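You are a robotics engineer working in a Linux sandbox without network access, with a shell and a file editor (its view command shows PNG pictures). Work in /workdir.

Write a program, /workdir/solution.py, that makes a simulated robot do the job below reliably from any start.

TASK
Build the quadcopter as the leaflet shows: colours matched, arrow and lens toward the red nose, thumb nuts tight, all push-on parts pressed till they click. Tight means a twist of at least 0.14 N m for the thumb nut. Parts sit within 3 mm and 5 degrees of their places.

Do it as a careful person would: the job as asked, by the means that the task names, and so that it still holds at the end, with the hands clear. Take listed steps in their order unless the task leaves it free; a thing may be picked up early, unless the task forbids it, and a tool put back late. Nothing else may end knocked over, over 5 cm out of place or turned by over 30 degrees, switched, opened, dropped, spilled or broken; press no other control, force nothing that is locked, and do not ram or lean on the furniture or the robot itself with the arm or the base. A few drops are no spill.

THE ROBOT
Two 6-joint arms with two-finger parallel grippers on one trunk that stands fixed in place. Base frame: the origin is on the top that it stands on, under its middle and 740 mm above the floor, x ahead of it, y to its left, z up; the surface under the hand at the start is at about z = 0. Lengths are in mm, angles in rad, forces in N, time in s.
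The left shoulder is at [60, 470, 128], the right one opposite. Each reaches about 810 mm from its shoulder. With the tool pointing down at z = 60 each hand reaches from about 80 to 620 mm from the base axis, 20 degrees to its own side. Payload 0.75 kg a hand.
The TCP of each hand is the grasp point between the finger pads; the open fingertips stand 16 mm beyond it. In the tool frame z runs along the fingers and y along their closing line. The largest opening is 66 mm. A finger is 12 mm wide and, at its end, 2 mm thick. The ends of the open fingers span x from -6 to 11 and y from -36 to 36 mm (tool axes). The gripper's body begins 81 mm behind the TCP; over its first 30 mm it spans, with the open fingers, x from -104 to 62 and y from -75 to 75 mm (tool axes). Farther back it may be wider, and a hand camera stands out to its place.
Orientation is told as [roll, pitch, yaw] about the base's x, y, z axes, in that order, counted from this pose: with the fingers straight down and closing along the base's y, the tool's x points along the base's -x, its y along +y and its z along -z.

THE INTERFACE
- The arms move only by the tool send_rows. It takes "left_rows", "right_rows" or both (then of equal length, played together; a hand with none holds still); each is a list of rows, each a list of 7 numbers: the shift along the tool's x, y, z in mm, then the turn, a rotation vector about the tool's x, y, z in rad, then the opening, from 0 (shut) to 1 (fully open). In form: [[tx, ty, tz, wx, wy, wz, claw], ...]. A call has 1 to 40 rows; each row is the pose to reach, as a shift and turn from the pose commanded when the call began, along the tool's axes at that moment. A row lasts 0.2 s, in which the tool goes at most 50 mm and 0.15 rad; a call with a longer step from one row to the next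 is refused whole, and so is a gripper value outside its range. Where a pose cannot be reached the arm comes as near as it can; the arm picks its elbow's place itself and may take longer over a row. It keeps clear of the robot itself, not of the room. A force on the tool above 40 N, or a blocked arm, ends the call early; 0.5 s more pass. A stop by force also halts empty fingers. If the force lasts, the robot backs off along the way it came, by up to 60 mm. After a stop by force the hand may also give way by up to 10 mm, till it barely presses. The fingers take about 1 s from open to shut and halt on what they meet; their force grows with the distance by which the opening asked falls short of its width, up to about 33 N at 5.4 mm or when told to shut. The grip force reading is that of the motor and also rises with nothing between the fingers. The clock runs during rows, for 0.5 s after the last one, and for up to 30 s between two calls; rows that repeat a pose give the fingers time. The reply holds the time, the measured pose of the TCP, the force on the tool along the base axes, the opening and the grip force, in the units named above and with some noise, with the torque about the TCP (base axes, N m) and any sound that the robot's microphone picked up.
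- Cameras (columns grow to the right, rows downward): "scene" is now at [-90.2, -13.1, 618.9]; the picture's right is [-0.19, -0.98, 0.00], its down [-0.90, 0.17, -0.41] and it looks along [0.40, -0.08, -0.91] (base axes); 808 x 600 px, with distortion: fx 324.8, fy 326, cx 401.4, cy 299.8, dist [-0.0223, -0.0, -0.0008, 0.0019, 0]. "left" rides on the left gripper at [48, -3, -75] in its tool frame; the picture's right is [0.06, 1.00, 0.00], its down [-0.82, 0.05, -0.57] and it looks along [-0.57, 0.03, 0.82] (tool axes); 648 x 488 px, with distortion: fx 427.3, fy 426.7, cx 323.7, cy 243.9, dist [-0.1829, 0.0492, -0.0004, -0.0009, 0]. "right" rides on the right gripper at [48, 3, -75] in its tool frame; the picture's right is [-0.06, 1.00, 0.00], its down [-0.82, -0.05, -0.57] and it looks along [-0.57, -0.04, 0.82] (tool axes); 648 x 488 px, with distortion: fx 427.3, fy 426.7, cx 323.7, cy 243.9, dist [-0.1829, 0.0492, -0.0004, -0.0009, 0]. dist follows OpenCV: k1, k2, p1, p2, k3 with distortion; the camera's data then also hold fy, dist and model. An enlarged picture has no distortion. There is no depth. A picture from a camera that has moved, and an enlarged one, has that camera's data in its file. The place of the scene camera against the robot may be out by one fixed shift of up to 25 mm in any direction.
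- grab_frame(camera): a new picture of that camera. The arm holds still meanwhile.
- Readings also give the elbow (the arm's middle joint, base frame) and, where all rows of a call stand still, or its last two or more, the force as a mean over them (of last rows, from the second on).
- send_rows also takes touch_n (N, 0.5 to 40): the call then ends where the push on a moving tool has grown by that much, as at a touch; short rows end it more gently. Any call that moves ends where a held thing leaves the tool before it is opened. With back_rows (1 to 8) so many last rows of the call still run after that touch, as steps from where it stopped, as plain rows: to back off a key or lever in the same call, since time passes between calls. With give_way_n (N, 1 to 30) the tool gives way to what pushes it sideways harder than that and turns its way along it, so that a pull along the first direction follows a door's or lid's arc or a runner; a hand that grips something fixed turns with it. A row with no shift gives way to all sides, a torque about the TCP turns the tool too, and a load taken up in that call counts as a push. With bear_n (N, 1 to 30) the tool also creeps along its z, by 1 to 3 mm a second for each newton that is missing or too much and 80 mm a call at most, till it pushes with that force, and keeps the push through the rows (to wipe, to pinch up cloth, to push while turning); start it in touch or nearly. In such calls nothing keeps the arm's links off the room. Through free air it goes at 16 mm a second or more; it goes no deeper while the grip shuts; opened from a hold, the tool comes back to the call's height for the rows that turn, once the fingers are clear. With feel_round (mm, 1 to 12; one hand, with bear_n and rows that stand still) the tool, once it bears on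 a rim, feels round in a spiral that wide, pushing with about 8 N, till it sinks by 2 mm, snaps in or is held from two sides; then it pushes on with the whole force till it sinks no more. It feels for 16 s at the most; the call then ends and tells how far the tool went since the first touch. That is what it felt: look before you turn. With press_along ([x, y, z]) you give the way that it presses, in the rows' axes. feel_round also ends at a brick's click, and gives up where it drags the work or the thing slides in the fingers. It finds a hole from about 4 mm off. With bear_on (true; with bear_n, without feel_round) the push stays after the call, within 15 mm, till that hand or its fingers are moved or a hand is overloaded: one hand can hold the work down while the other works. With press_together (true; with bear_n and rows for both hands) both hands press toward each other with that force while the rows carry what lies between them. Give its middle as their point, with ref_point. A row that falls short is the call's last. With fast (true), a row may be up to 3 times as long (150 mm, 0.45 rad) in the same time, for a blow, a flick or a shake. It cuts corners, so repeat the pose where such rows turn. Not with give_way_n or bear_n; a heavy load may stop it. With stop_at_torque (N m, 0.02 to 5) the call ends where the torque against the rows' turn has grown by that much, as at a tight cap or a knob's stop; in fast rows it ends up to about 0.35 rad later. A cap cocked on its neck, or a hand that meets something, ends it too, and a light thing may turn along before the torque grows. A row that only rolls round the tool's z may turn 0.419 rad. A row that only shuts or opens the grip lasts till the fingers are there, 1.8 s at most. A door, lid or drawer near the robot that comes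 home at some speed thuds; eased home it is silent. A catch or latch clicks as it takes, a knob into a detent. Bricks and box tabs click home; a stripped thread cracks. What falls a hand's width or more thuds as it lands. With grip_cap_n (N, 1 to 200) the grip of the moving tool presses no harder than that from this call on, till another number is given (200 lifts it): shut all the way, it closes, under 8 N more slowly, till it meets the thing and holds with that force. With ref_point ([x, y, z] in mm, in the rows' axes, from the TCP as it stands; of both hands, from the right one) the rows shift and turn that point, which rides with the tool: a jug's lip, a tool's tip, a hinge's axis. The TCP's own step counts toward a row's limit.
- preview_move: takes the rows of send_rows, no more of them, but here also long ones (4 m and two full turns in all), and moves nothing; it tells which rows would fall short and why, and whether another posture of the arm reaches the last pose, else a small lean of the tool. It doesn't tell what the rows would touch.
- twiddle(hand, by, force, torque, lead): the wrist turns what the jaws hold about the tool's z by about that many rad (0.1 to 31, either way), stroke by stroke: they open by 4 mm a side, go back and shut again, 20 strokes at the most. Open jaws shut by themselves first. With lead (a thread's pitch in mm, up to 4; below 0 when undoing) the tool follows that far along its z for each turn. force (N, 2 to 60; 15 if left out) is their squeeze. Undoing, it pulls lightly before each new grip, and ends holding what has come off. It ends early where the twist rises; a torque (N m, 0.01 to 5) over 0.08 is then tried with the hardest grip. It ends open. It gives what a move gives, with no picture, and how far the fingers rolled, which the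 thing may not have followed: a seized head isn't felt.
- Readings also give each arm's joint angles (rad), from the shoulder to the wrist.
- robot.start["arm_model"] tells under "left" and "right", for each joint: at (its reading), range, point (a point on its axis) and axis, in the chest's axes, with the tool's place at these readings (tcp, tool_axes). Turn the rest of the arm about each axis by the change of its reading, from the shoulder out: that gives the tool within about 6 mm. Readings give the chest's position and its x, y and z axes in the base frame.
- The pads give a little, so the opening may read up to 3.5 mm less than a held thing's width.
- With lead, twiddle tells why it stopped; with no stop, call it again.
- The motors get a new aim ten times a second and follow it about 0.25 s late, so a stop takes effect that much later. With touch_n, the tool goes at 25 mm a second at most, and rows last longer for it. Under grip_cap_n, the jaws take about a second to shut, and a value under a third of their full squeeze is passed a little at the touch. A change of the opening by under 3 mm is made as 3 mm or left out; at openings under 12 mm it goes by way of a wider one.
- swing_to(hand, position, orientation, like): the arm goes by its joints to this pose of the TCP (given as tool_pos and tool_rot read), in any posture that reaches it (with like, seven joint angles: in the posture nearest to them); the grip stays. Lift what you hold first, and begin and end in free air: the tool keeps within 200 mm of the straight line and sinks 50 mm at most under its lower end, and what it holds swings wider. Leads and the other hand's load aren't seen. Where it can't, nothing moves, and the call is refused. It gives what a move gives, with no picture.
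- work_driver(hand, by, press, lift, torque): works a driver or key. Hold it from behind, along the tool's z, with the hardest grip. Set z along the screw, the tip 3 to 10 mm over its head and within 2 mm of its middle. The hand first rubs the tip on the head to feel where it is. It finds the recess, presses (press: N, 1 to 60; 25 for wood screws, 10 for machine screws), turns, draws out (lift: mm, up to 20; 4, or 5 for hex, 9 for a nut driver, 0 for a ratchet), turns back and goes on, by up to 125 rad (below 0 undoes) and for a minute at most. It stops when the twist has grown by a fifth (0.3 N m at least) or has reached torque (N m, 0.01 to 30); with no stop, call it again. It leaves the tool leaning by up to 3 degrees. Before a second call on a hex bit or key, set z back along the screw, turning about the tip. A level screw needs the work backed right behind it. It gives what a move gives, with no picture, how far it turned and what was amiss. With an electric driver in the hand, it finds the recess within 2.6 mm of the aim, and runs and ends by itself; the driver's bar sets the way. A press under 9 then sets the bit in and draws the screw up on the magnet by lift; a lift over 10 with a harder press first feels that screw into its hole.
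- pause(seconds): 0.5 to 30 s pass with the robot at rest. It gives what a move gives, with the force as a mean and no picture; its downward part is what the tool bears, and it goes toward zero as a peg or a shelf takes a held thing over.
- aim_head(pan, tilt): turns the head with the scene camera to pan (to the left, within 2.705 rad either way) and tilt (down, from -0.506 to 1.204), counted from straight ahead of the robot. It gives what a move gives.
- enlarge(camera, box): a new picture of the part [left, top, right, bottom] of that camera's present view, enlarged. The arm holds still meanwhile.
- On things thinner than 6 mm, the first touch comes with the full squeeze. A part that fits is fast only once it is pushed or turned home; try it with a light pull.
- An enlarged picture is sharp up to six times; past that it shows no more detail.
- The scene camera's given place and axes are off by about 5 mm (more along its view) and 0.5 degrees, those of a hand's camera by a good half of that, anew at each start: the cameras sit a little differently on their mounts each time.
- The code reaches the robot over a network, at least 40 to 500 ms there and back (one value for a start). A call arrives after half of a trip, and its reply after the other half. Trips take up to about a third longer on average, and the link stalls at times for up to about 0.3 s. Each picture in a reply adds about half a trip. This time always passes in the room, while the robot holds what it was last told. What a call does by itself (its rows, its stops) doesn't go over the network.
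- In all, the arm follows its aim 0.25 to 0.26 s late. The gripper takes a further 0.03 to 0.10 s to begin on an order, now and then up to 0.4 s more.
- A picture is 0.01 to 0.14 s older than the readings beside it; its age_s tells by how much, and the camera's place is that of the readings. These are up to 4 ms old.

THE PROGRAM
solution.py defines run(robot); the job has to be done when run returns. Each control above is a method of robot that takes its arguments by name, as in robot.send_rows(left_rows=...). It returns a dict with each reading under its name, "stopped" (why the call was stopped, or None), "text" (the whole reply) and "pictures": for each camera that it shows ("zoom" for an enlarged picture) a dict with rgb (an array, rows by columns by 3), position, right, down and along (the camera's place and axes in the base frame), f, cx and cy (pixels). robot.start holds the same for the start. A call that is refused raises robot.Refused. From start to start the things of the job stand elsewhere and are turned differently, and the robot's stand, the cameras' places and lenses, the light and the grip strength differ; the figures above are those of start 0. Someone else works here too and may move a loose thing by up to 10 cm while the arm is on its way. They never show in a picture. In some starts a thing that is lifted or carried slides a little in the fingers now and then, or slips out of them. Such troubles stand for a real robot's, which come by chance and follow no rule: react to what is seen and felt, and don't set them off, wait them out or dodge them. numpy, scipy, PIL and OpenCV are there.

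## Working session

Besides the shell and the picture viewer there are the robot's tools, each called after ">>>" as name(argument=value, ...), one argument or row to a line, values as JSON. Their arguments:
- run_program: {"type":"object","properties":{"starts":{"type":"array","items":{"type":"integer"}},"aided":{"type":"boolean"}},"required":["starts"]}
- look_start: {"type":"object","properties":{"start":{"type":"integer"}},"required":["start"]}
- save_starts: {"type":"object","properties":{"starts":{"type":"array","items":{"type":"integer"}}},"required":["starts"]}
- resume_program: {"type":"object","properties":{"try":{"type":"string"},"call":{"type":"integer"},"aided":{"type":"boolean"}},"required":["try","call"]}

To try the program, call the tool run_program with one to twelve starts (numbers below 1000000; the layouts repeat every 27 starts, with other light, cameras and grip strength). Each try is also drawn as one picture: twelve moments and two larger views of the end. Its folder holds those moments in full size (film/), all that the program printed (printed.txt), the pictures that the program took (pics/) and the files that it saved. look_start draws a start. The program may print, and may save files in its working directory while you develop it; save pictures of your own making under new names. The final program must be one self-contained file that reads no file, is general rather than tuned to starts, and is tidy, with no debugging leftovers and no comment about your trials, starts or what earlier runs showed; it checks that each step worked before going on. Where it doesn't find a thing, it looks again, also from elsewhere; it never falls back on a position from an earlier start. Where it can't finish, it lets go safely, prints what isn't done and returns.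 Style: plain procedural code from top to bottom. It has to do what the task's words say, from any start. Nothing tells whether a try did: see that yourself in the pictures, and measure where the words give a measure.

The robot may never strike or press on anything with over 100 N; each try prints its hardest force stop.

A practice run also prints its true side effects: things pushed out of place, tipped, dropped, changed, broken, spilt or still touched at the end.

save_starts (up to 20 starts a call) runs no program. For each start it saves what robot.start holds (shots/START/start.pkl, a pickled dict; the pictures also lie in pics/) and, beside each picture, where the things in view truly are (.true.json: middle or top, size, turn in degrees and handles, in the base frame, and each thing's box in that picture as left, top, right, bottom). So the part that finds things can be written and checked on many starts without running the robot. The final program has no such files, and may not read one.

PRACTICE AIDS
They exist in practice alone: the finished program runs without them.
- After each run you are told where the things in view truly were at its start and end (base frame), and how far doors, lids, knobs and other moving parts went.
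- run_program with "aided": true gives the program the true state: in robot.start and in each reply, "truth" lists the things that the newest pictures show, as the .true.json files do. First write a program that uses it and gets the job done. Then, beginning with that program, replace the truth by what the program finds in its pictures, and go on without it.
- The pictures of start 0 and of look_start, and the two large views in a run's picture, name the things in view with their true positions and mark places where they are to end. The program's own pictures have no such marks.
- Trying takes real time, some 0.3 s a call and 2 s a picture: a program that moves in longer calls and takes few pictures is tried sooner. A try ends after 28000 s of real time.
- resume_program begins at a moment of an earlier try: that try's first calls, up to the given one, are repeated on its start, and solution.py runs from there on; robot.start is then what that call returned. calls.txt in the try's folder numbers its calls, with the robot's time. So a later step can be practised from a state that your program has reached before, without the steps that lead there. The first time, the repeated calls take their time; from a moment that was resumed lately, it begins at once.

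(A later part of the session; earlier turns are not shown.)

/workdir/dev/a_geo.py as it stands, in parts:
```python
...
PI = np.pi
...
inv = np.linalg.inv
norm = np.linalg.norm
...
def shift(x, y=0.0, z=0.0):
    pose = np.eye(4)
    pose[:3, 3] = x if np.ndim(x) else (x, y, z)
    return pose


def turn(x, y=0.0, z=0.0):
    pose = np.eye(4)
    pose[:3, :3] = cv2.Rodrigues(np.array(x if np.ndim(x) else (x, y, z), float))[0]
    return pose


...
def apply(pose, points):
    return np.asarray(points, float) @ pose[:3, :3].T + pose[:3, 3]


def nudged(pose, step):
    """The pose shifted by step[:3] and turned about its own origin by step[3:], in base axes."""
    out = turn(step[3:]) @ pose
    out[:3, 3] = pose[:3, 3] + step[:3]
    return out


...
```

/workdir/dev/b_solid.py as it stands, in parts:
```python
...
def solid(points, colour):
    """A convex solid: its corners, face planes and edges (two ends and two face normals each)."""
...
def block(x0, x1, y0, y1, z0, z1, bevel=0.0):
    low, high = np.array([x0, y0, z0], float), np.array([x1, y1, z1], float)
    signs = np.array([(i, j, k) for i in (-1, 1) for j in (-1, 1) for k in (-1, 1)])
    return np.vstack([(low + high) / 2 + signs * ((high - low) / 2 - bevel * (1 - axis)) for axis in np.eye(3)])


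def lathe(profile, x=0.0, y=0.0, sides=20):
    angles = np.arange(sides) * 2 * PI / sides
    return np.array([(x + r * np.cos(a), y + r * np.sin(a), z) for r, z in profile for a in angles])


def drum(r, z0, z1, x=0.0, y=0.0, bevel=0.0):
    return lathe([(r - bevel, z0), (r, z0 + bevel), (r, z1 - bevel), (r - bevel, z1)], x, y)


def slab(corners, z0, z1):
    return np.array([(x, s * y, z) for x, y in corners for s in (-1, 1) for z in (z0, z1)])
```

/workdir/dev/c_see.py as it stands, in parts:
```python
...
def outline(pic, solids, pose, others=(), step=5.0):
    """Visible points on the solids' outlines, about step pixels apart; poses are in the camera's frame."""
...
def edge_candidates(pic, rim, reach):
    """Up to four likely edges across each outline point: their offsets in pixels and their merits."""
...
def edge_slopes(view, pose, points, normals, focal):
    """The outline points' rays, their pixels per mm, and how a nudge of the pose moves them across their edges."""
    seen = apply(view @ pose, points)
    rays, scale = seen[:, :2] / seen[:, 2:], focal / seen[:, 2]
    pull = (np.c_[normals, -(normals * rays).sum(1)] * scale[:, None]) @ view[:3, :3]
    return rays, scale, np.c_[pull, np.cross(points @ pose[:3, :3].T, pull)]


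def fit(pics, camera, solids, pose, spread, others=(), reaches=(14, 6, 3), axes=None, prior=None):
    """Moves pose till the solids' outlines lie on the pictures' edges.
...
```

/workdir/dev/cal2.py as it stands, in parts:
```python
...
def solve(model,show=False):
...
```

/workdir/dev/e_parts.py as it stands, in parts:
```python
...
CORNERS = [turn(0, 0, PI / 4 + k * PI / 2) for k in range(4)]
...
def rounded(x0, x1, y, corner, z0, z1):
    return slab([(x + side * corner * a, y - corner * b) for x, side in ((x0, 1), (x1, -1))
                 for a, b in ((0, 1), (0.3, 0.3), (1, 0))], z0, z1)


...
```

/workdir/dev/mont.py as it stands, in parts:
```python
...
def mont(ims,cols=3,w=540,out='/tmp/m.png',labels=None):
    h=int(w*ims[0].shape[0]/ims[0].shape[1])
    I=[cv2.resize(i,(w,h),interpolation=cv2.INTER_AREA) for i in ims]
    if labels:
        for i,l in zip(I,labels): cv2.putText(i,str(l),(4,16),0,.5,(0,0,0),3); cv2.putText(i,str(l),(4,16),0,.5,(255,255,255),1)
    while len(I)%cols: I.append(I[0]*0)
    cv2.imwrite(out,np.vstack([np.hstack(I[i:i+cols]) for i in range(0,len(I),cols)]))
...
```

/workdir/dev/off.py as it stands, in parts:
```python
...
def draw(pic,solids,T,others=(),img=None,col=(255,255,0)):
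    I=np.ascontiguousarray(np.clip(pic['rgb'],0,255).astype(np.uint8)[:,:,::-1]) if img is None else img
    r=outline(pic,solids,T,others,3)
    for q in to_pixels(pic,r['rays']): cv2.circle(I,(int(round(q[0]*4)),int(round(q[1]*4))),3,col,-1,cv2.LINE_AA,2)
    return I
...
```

View /tmp/m.png

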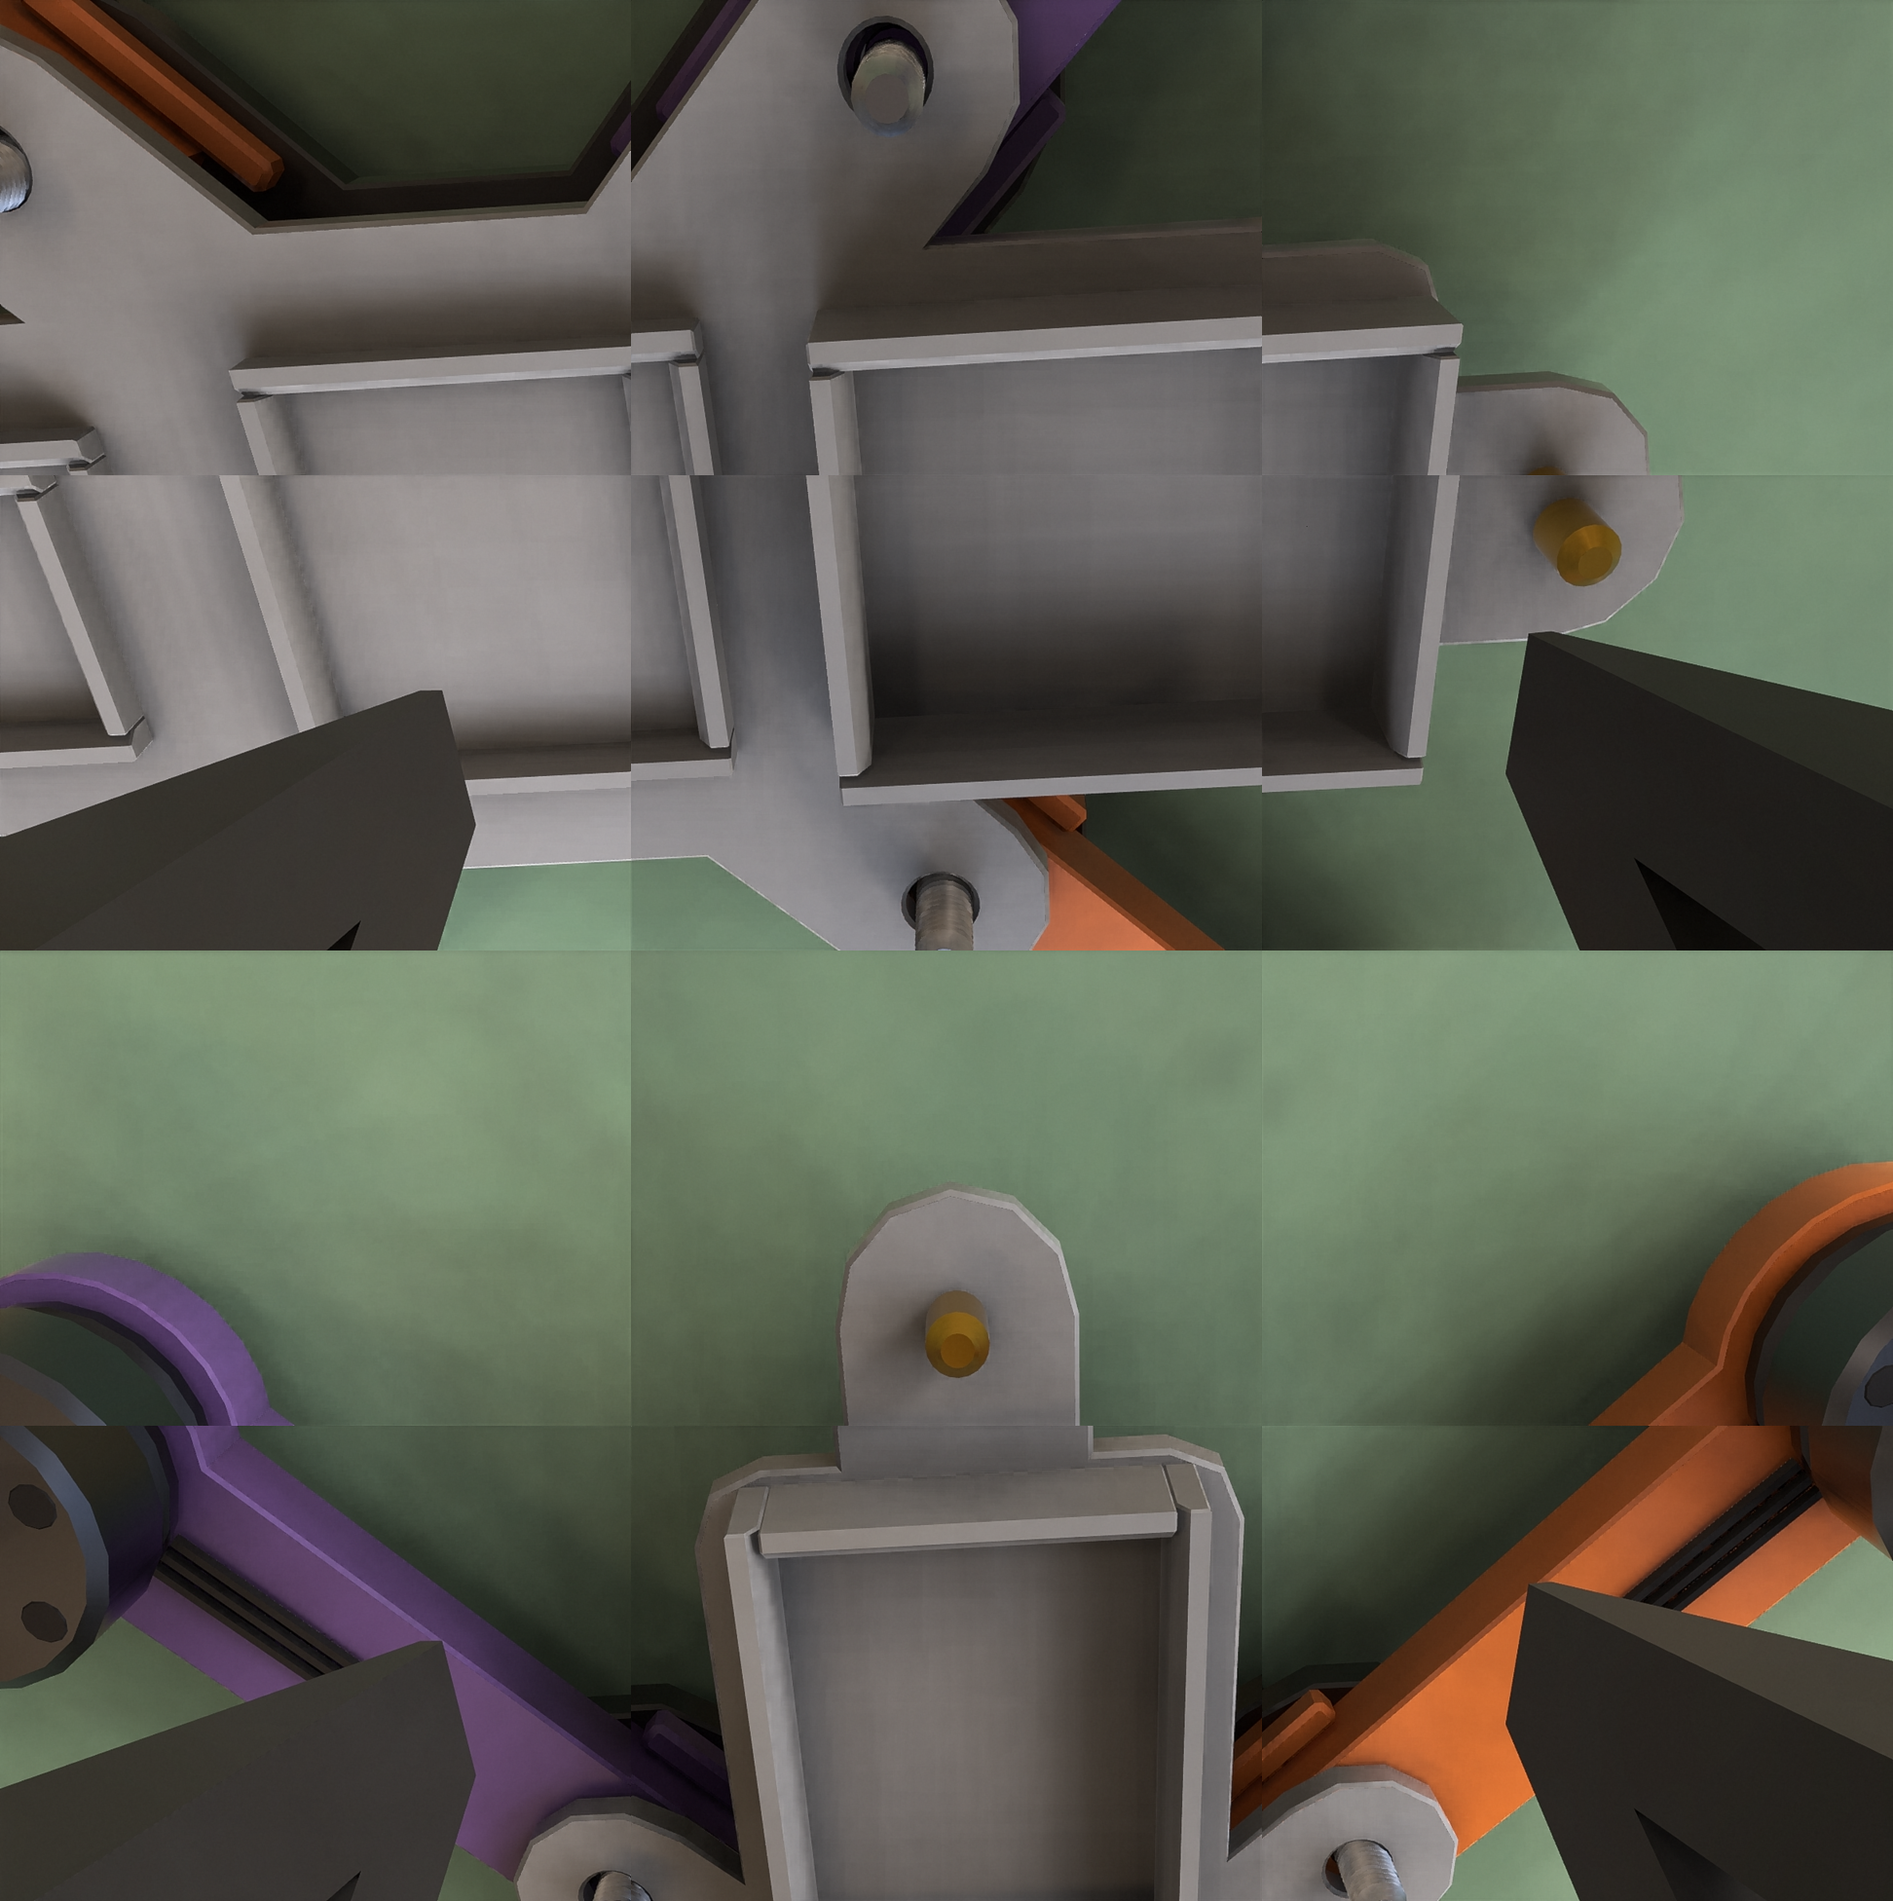

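```bash
cd /workdir/dev; cat > bun.py <<'E'
from off import *
def load(pat):
    out=[]
    for f in sorted(glob.glob(pat)):
        s,w=pickle.load(open(f,'rb'))
        for p in s['pics']: p['rgb']=p['rgb'].astype(np.float32)
        out.append((s,w))
    return out
def bundle(shape,P,fixed,items,sig=None,iters=(8,6,4,4,3),verbose=True):
    """items: dicts with shot, pose, others"""
    names=[k for k in P if k not in fixed]; P0=dict(P); P=dict(P)
    for reach in iters:
        raw=shape(P); solids=[solid(p,c) for p,c in raw]
        D=[[ (np.array(b[0],float)-np.array(a[0],float))/1e-3 for a,b in zip(raw,shape({**P,k:P[k]+1e-3}))] for k in names]
        n=len(names); H=np.diag([1/(sig or {}).get(k,.5)**2 for k in names]); g=H@np.array([P0[k]-P[k] for k in names]); per=[]; stat={}
        for it in items:
            s=it['shot']; view=inv(s['camera']); pose=it['pose']; others=[(a,view@b) for a,b in it['others']]
            rows=[]
            for pic in s['pics'][1:]:
                rim=outline(pic,solids,view@pose,others,6.)
                if not len(rim['rays']): continue
                pl,me=edge_candidates(pic,rim,reach); _,scale,S=edge_slopes(view,pose,rim['points'],rim['normals'],np.full(len(pl),pic['f']))
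                wd=max(reach*.35,1.2); W=me/(1+pl**2/wd**2)**2; b=W.argmax(1); r=np.arange(len(b)); miss,wt=pl[r,b],W[r,b]
                A=np.zeros((len(b),n))
                for o in set(rim['owner']):
                    so=solids[o]; E=so['edges']; idx=np.flatnonzero(rim['owner']==o); p=rim['points'][idx]
                    a,d=E[:,:3],E[:,3:6]-E[:,:3]; t=np.clip(((p[:,None]-a)*d).sum(2)/np.maximum((d*d).sum(1),1e-12),0,1)
                    e=norm(p[:,None]-a-t[...,None]*d,axis=2).argmin(1); t=t[np.arange(len(e)),e]
                    ia=norm(E[e,None,:3]-so['points'],axis=2).argmin(1); ib=norm(E[e,None,3:6]-so['points'],axis=2).argmin(1)
                    for j in range(n):
                        dp=D[j][o][ia]*(1-t[:,None])+D[j][o][ib]*t[:,None]
                        A[idx,j]=((dp@pose[:3,:3].T)*S[idx,:3]).sum(1)
                for i in r: stat.setdefault((rim['inner'][i],rim['outer'][i]),[]).append((miss[i]/scale[i],wt[i]))
                rows.append((S,A,miss,wt/(.5+(.06*scale)**2)*.3))
            S,A,miss,wt=(np.concatenate(c) for c in zip(*rows))
            Hp=S.T*wt@S+np.diag(1/np.square([5,5,5,.01,.01,.1])); B=S.T*wt@A; gp=S.T*wt@miss
            H+=A.T*wt@A-B.T@np.linalg.solve(Hp,B); g+=A.T*wt@miss-B.T@np.linalg.solve(Hp,gp); per.append((Hp,B,gp))
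        d=np.linalg.solve(H,g)
        for k,x in zip(names,d): P[k]+=x
        for it,(Hp,B,gp) in zip(items,per): it['pose']=nudged(it['pose'],np.linalg.solve(Hp,gp-B@d))
    if verbose:
        print('  '.join(f"{k}={P[k]:.2f}({e:.2f})" for k,e in zip(names,np.sqrt(np.diag(inv(H))))))
        print('  '.join(f"{a}/{b}:{len(v)} w{np.mean([x[1] for x in v]):.2f} m{np.average([x[0] for x in v],weights=[x[1]+1e-9 for x in v]):+.2f}" for (a,b),v in sorted(stat.items(),key=lambda kv:-len(kv[1])) if len(v)>60))
    return P,solids
def show(items,solids,picks):
    ims=[]
    for i,j in picks:
        it=items[i]; v=inv(it['shot']['camera']); ims.append(draw(it['shot']['pics'][j],solids,v@it['pose'],[(a,v@b) for a,b in it['others']]))
    mont(ims,3,648)
E
cat > bun1.py <<'E'
from bun import *
def lobe(x0,x1,r,zs):
    a=np.arange(-3,4)*PI/6
    return np.array([(x,y,z) for z,b in zs for x,y in [*zip(x1+(r-b)*np.cos(a),(r-b)*np.sin(a)),(x0,r-b),(x0,b-r)]])
def deck(P):
    shape=[]
    for zs,c in ((((P['zb'],0),(4,P['b'])),'grey'),(((0,0),(P['zb'],0)),'side')):
        k=P['k']
        shape+=[(np.vstack([rounded(P['x0']+b,P['x1']-b,P['y']-b,k-b,z,z) for z,b in zs]),c),(np.vstack([block(-22,22,b-P['yc'],P['yc']-b,z,z) for z,b in zs]),c),(apply(turn(0,0,PI),lobe(50,P['xt'],P['rt'],zs)),c)]
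        shape+=[(apply(C,lobe(20,P['R'],P['r'],zs)),c) for C in CORNERS]
    shape+=[(apply(C,drum(P['rh'],4,4.02,P['Rh'])),'hole') for C in CORNERS]
    for n in 'cfb':
        x,L,W,top=(P[n+s] for s in 'xLWH'); a,t,d=P['a'],P['t'],P['d']
        for q,(out,half) in enumerate(((L,W-t),(W,L),(L,W-t),(W,L))):
            T=shift(x)@turn(0,0,q*PI/2)
            shape+=[(apply(T,[(out-u,s*half,z) for u,z in ((0,4),(t,4),(t,top-d),(a,top-.05),(0,top-.05)) for s in (-1,1)]),'wall'),(apply(T,block(out-a,out,-half,half,top-.05,top)),'top')]
    return shape+[(lathe([(P['pr'],4),(P['pr'],P['pz']),(P['pr2'],P['pH'])],P['px']),'yellow')]
P=dict(zb=3.6,b=.4,k=6,x0=-74,x1=60,y=22,yc=28,xt=85,rt=10,R=48,r=10,rh=3.2,Rh=48,cx=0,cL=17.9,cW=17.9,cH=8,fx=47,fL=12.9,fW=12.9,fH=8,bx=-48,bL=22.9,bW=17.9,bH=14,a=1.5,t=2.5,d=1,pr=2.4,pz=10.6,pr2=1.4,pH=12,px=-85)
if __name__=='__main__':
    items=[]
    for s,w in load('../runs/034*/s*_drone.pkl'):
        B=w['body']['pose']; d=[p for p in w['parts'] if p['kind']=='deck'][0]
        others=[(s['jaws'],s['tool']),(w['body']['bare'],B)]+[(p['solids'],B@p['seat']) for p in w['parts'] if p['kind']=='arm']
        sol=[solid(p,c) for p,c in deck(P)]
        pose=fit(s['pics'][:1],s['camera'],sol,B@shift(0,0,17),[2,2,2,.01,.01,.03],others,(6,3))[0]
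        pose=fit(s['pics'],s['camera'],sol,pose,[2,2,2,.01,.01,.03],others,(8,4))[0]
        items.append(dict(shot=s,pose=pose,others=others))
    P,sol=bundle(deck,P,('Rh','b'),items)
    show(items,sol,[(2,1),(2,3),(2,4),(6,3),(6,4),(4,4)])
E
time python bun1.py
```

```text
zb=3.66(0.03)  k=6.31(0.06)  x0=-74.22(0.05)  x1=60.28(0.03)  y=22.05(0.01)  yc=28.04(0.01)  xt=85.22(0.05)  rt=10.03(0.02)  R=48.02(0.02)  r=10.03(0.01)  rh=3.13(0.01)  cx=0.02(0.01)  cL=17.93(0.01)  cW=17.92(0.01)  cH=8.11(0.03)  fx=47.02(0.02)  fL=12.97(0.02)  fW=12.92(0.01)  fH=8.14(0.04)  bx=-48.21(0.02)  bL=22.90(0.02)  bW=17.94(0.01)  bH=14.16(0.03)  a=1.53(0.00)  t=2.53(0.01)  d=1.52(0.04)  pr=2.51(0.04)  pz=10.62(0.15)  pr2=1.40(0.50)  pH=12.00(0.50)  px=-85.21(0.06)
top/wall:7638 w0.56 m+0.00  wall/grey:7374 w0.15 m-0.00  top/grey:3000 w0.22 m+0.00  grey/mat:2164 w0.53 m-0.00  grey/side:1690 w0.24 m+0.00  hole/grey:724 w0.30 m-0.01  grey/purple:686 w0.52 m+0.01  grey/orange:588 w0.68 m+0.00  top/mat:285 w0.44 m+0.00  grey/black:200 w0.68 m-0.00  yellow/grey:138 w0.23 m+0.01  top/red:114 w0.01 m+0.03
real	0m6.779s
user	0m10.885s
sys	0m0.208s
```

View /tmp/m.png

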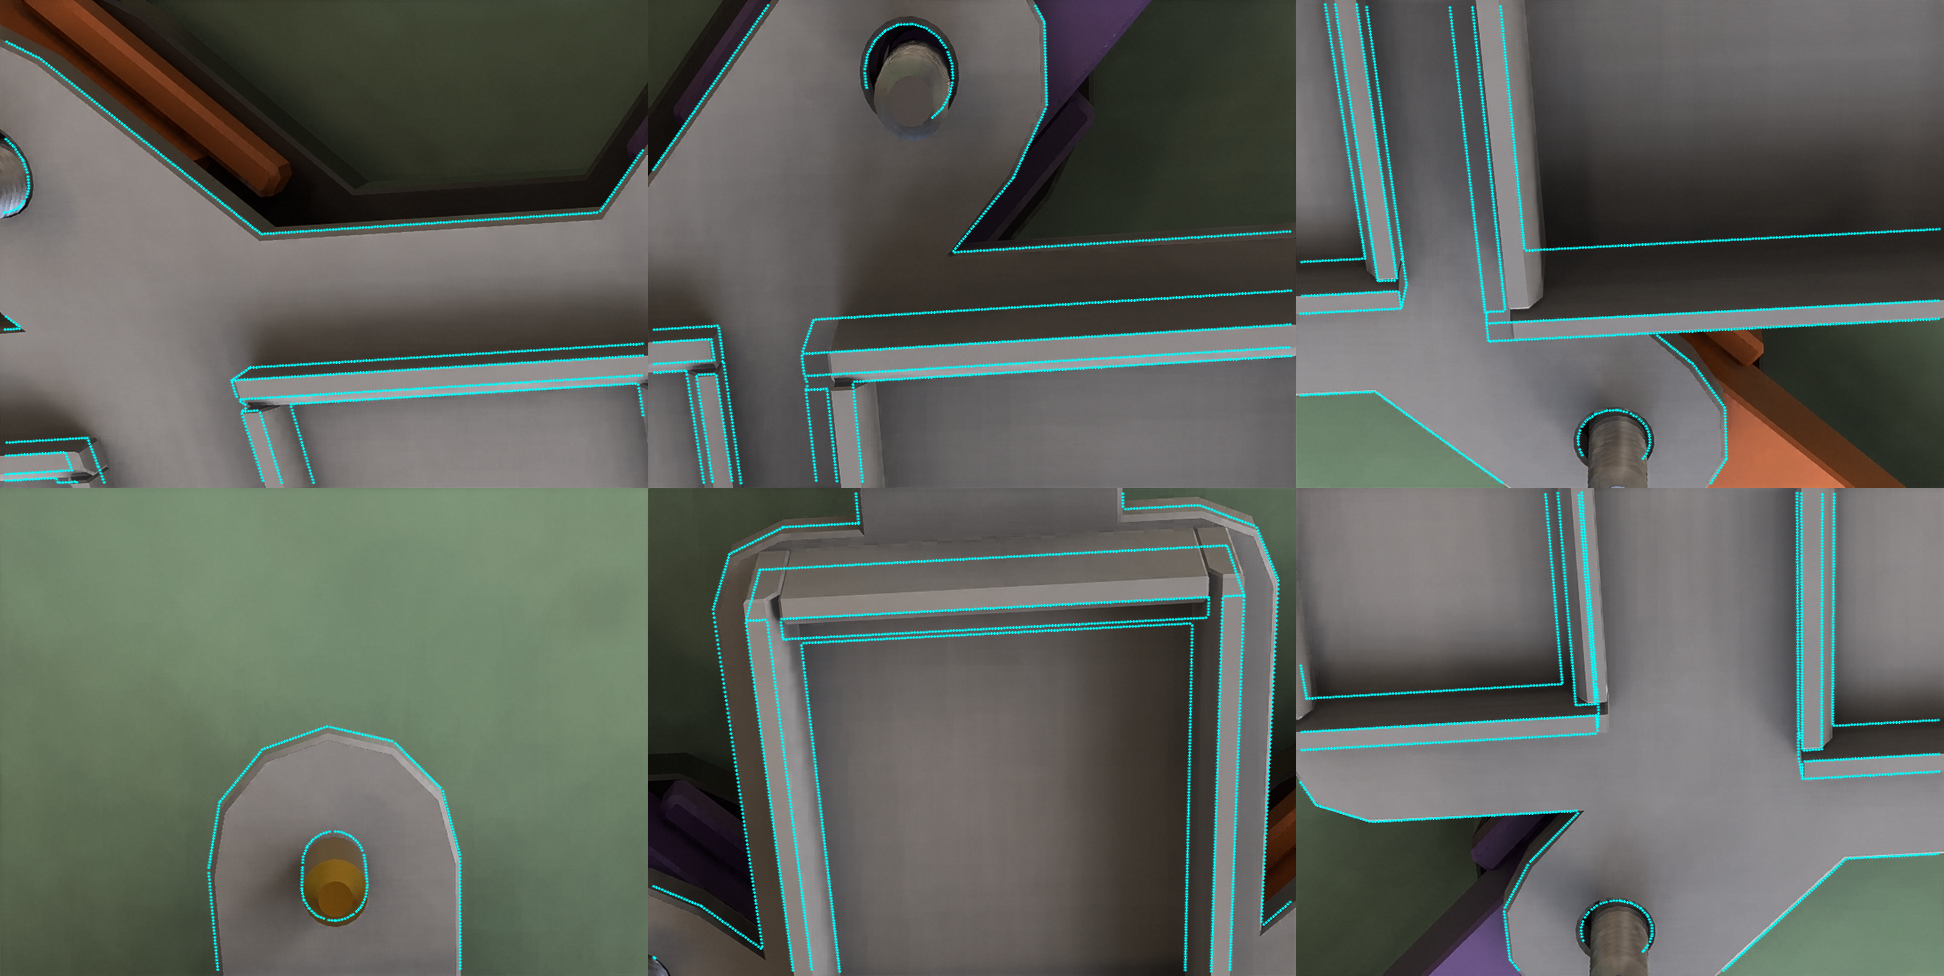

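```bash
cd /workdir/dev; sed -i 's/bx=-48,/bx=-50,/; s/d=1,/d=1.5,/; s/pr=2.4,pz=10.6,pr2=1.4,pH=12/pr=2.5,pz=11.5,pr2=1.4,pH=13/; s/(.Rh.,.b.),items)/("xt","b"),items,iters=(10,8,6,4,4,3))/' bun1.py; python bun1.py
```

```text
zb=3.65(0.03)  k=6.15(0.05)  x0=-74.09(0.04)  x1=60.14(0.04)  y=22.02(0.01)  yc=27.99(0.02)  rt=10.02(0.02)  R=47.94(0.03)  r=10.02(0.01)  rh=3.12(0.01)  Rh=47.91(0.03)  cx=0.02(0.01)  cL=17.90(0.01)  cW=17.89(0.01)  cH=8.08(0.02)  fx=46.93(0.03)  fL=12.93(0.02)  fW=12.90(0.01)  fH=8.12(0.04)  bx=-49.95(0.02)  bL=22.92(0.01)  bW=17.91(0.01)  bH=14.09(0.03)  a=1.53(0.00)  t=2.54(0.01)  d=1.51(0.03)  pr=2.52(0.03)  pz=10.59(0.11)  pr2=1.22(0.28)  pH=12.90(0.44)  px=-84.98(0.04)
top/wall:7519 w0.65 m+0.00  wall/grey:7285 w0.17 m-0.00  top/grey:2986 w0.26 m+0.00  grey/mat:2083 w0.57 m-0.00  grey/side:1686 w0.25 m-0.00  hole/grey:715 w0.29 m-0.01  grey/purple:689 w0.54 m+0.01  grey/orange:586 w0.67 m+0.01  top/mat:333 w0.44 m-0.00  grey/black:202 w0.71 m-0.00  yellow/grey:137 w0.49 m-0.00  top/red:115 w0.00 m+0.00
```

View /tmp/m.png

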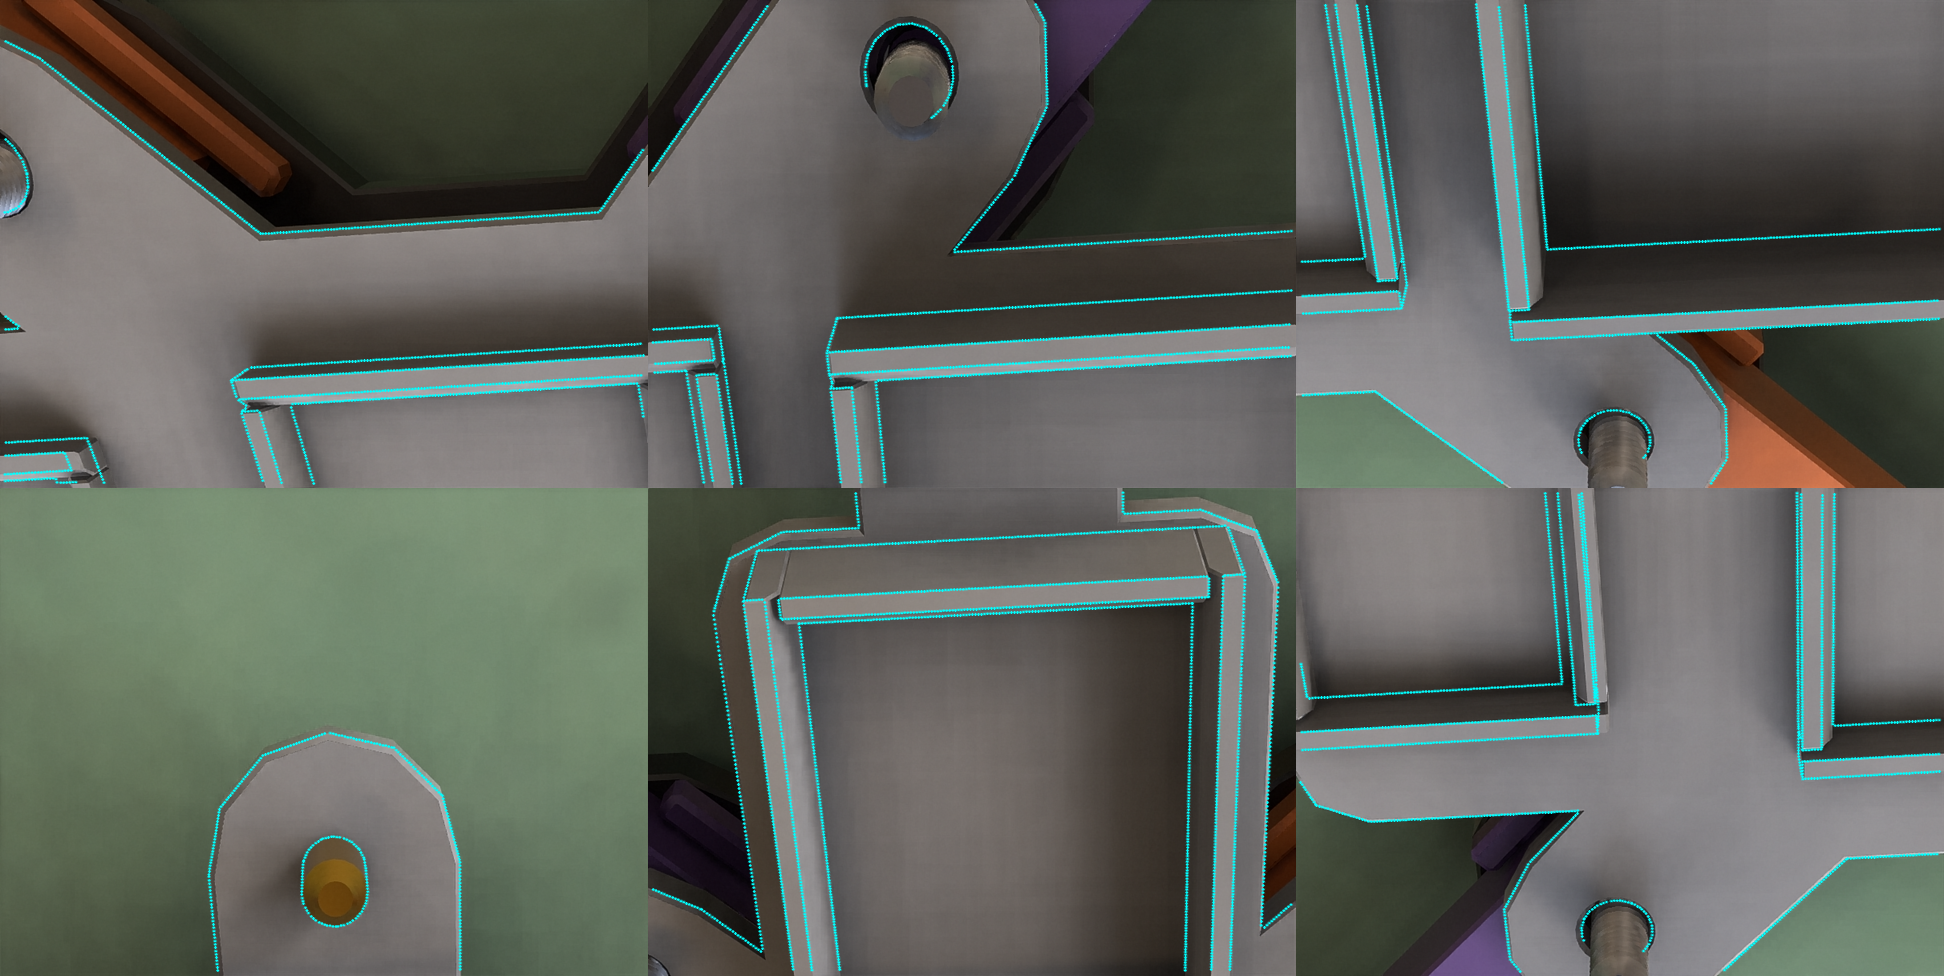

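```bash
cd /workdir/dev; cat > bun2.py <<'E'
from bun import *
import sys
M={}
M['controller']=(lambda P:[(block(-P['w'],P['w'],-P['w'],P['w'],0,P['h1'],P['b1']),'black'),(block(-15,15,-15,15,P['h1'],P['h'],P['b']),'green'),(slab([(P['ax'],.01),(P['am'],P['aw'])],P['h'],P['h']+.1),'white'),(slab([(P['a0'],P['as']),(P['am'],P['as'])],P['h'],P['h']+.1),'white')],dict(w=15,h1=8.7,b1=.8,h=13.2,b=.4,ax=12.05,am=2,aw=8.2,a0=-8.05,**{'as':3.05}),())
M['canopy']=(lambda P:[(np.vstack([rounded(-h,h,h,k,z0,z1) for h,k,z0,z1 in ((21,P['k'],0,P['z0']),(P['h1'],P['k1'],P['z1'],P['z1']),(P['h2'],P['k2'],P['z2'],P['z2']))]),'yellow')],dict(k=3.1,k1=3.1,k2=3.1,z0=15.7,h1=17.8,z1=21,h2=10.25,z2=24.2),())
M['battery']=(lambda P:[(block(-20,20,-P['w'],P['w'],0,P['h'],P['b']),'blue')],dict(w=15,h=26,b=2),())
M['camera']=(lambda P:[(block(-P['l'],P['l'],-10,10,0,P['h'],P['b']),'red'),(apply(shift(0,0,P['z'])@turn(0,PI/2,0),lathe([(P['r'],10),(P['r'],P['x1']),(P['r2'],P['x2'])])),'black')],dict(l=10,h=22,b=1.2,z=14,r=6.4,x1=17.6,r2=4.9,x2=19.1),())
M['antenna']=(lambda P:[(drum(8,0,P['z0'],bevel=P['b0']),'black'),(drum(P['r1'],P['z0'],P['z1'],bevel=P['b1']),'black'),(drum(P['r2'],P['z1'],P['z2']),'black'),(drum(P['r3'],P['z2'],P['z3'],bevel=P['b3']),'black')],dict(z0=8.9,b0=.5,r1=7.95,z1=15.9,b1=1.2,r2=2.1,z2=36.3,r3=6.85,z3=46,b3=1.1),())
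M['nut']=(lambda P:[(drum(7,0,3),'side'),(drum(9.8,3,13),'side'),(drum(9.7,13,13.02),'top'),(drum(P['rh'],13.02,13.04),'hole')],dict(rh=2.85),())
for kind in sys.argv[1:]:
    shape,P,fixed=M[kind]; items=[]
    for s,w in load(f'../runs/034*/s*_{kind}.pkl'):
        part=w['parts'][s['part']]; others=[(s['jaws'],s['tool'])]
        pose=fit(s['pics'],s['camera'],part['solids'],part['pose'],[2,2,2,.01,.01,.03],others,(8,4))[0]
        items.append(dict(shot=s,pose=pose,others=others))
    print(kind); P,sol=bundle(shape,P,fixed,items,iters=(10,8,6,4,4,3))
    print(' z', [round(float(it['pose'][2,3]),2) for it in items])
    for it in items[:3]:
        v=inv(it['shot']['camera']); IM=globals().setdefault('IM',[]); IM.append(draw(it['shot']['pics'][1],sol,v@it['pose'],[(a,v@b) for a,b in it['others']]))
mont(IM,6 if len(IM)>9 else 3,324 if len(IM)>9 else 600)
E
python bun2.py controller canopy battery;  cp /tmp/m.png /tmp/m1.png; python bun2.py camera antenna nut
```

```text
controller
w=15.00(0.05)  h1=8.85(0.13)  b1=0.98(0.11)  h=13.23(0.12)  b=0.54(0.05)  ax=12.00(0.05)  am=1.93(0.03)  aw=8.12(0.04)  a0=-8.07(0.03)  as=3.03(0.02)
green/mat:705 w0.72 m-0.00  white/green:508 w0.84 m+0.00  black/mat:395 w0.25 m+0.00  green/black:286 w0.84 m-0.00
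 z [0.48, 0.58, 0.41, 0.43, 0.32, 0.23]
canopy
k=3.02(0.07)  k1=3.41(0.44)  k2=3.10(0.50)  z0=15.54(0.17)  h1=17.55(0.30)  z1=21.04(0.36)  h2=10.25(0.50)  z2=24.20(0.50)
yellow/mat:868 w0.93 m+0.00
 z [0.58, 0.64, 0.52, 0.36, 0.44]
battery
w=14.99(0.02)  h=25.92(0.17)  b=1.99(0.05)
blue/mat:887 w0.66 m+0.00
 z [0.22, 0.23, 0.24, 0.17, -0.21]
camera
l=9.99(0.03)  h=21.88(0.25)  b=1.25(0.06)  z=14.11(0.22)  r=6.39(0.04)  x1=17.74(0.12)  r2=4.73(0.15)  x2=19.21(0.09)
red/mat:350 w0.70 m-0.00  black/mat:124 w0.67 m+0.00
 z [0.78, 0.86, 0.67]
antenna
z0=8.86(0.47)  b0=0.38(0.34)  r1=8.01(0.05)  z1=15.97(0.38)  b1=1.08(0.37)  r2=2.17(0.05)  z2=36.28(0.39)  r3=6.90(0.05)  z3=46.10(0.39)  b3=1.08(0.28)
black/mat:671 w0.59 m-0.00
 z [-0.56, -1.02, -0.63, -0.65, -0.61, -0.78]
nut
rh=2.92(0.01)
top/mat:457 w0.25 m+0.00  top/side:326 w0.32 m-0.00  hole/top:235 w0.81 m-0.00
 z [-0.54, -0.92, -0.5, -0.33, -0.25, -0.49]
```

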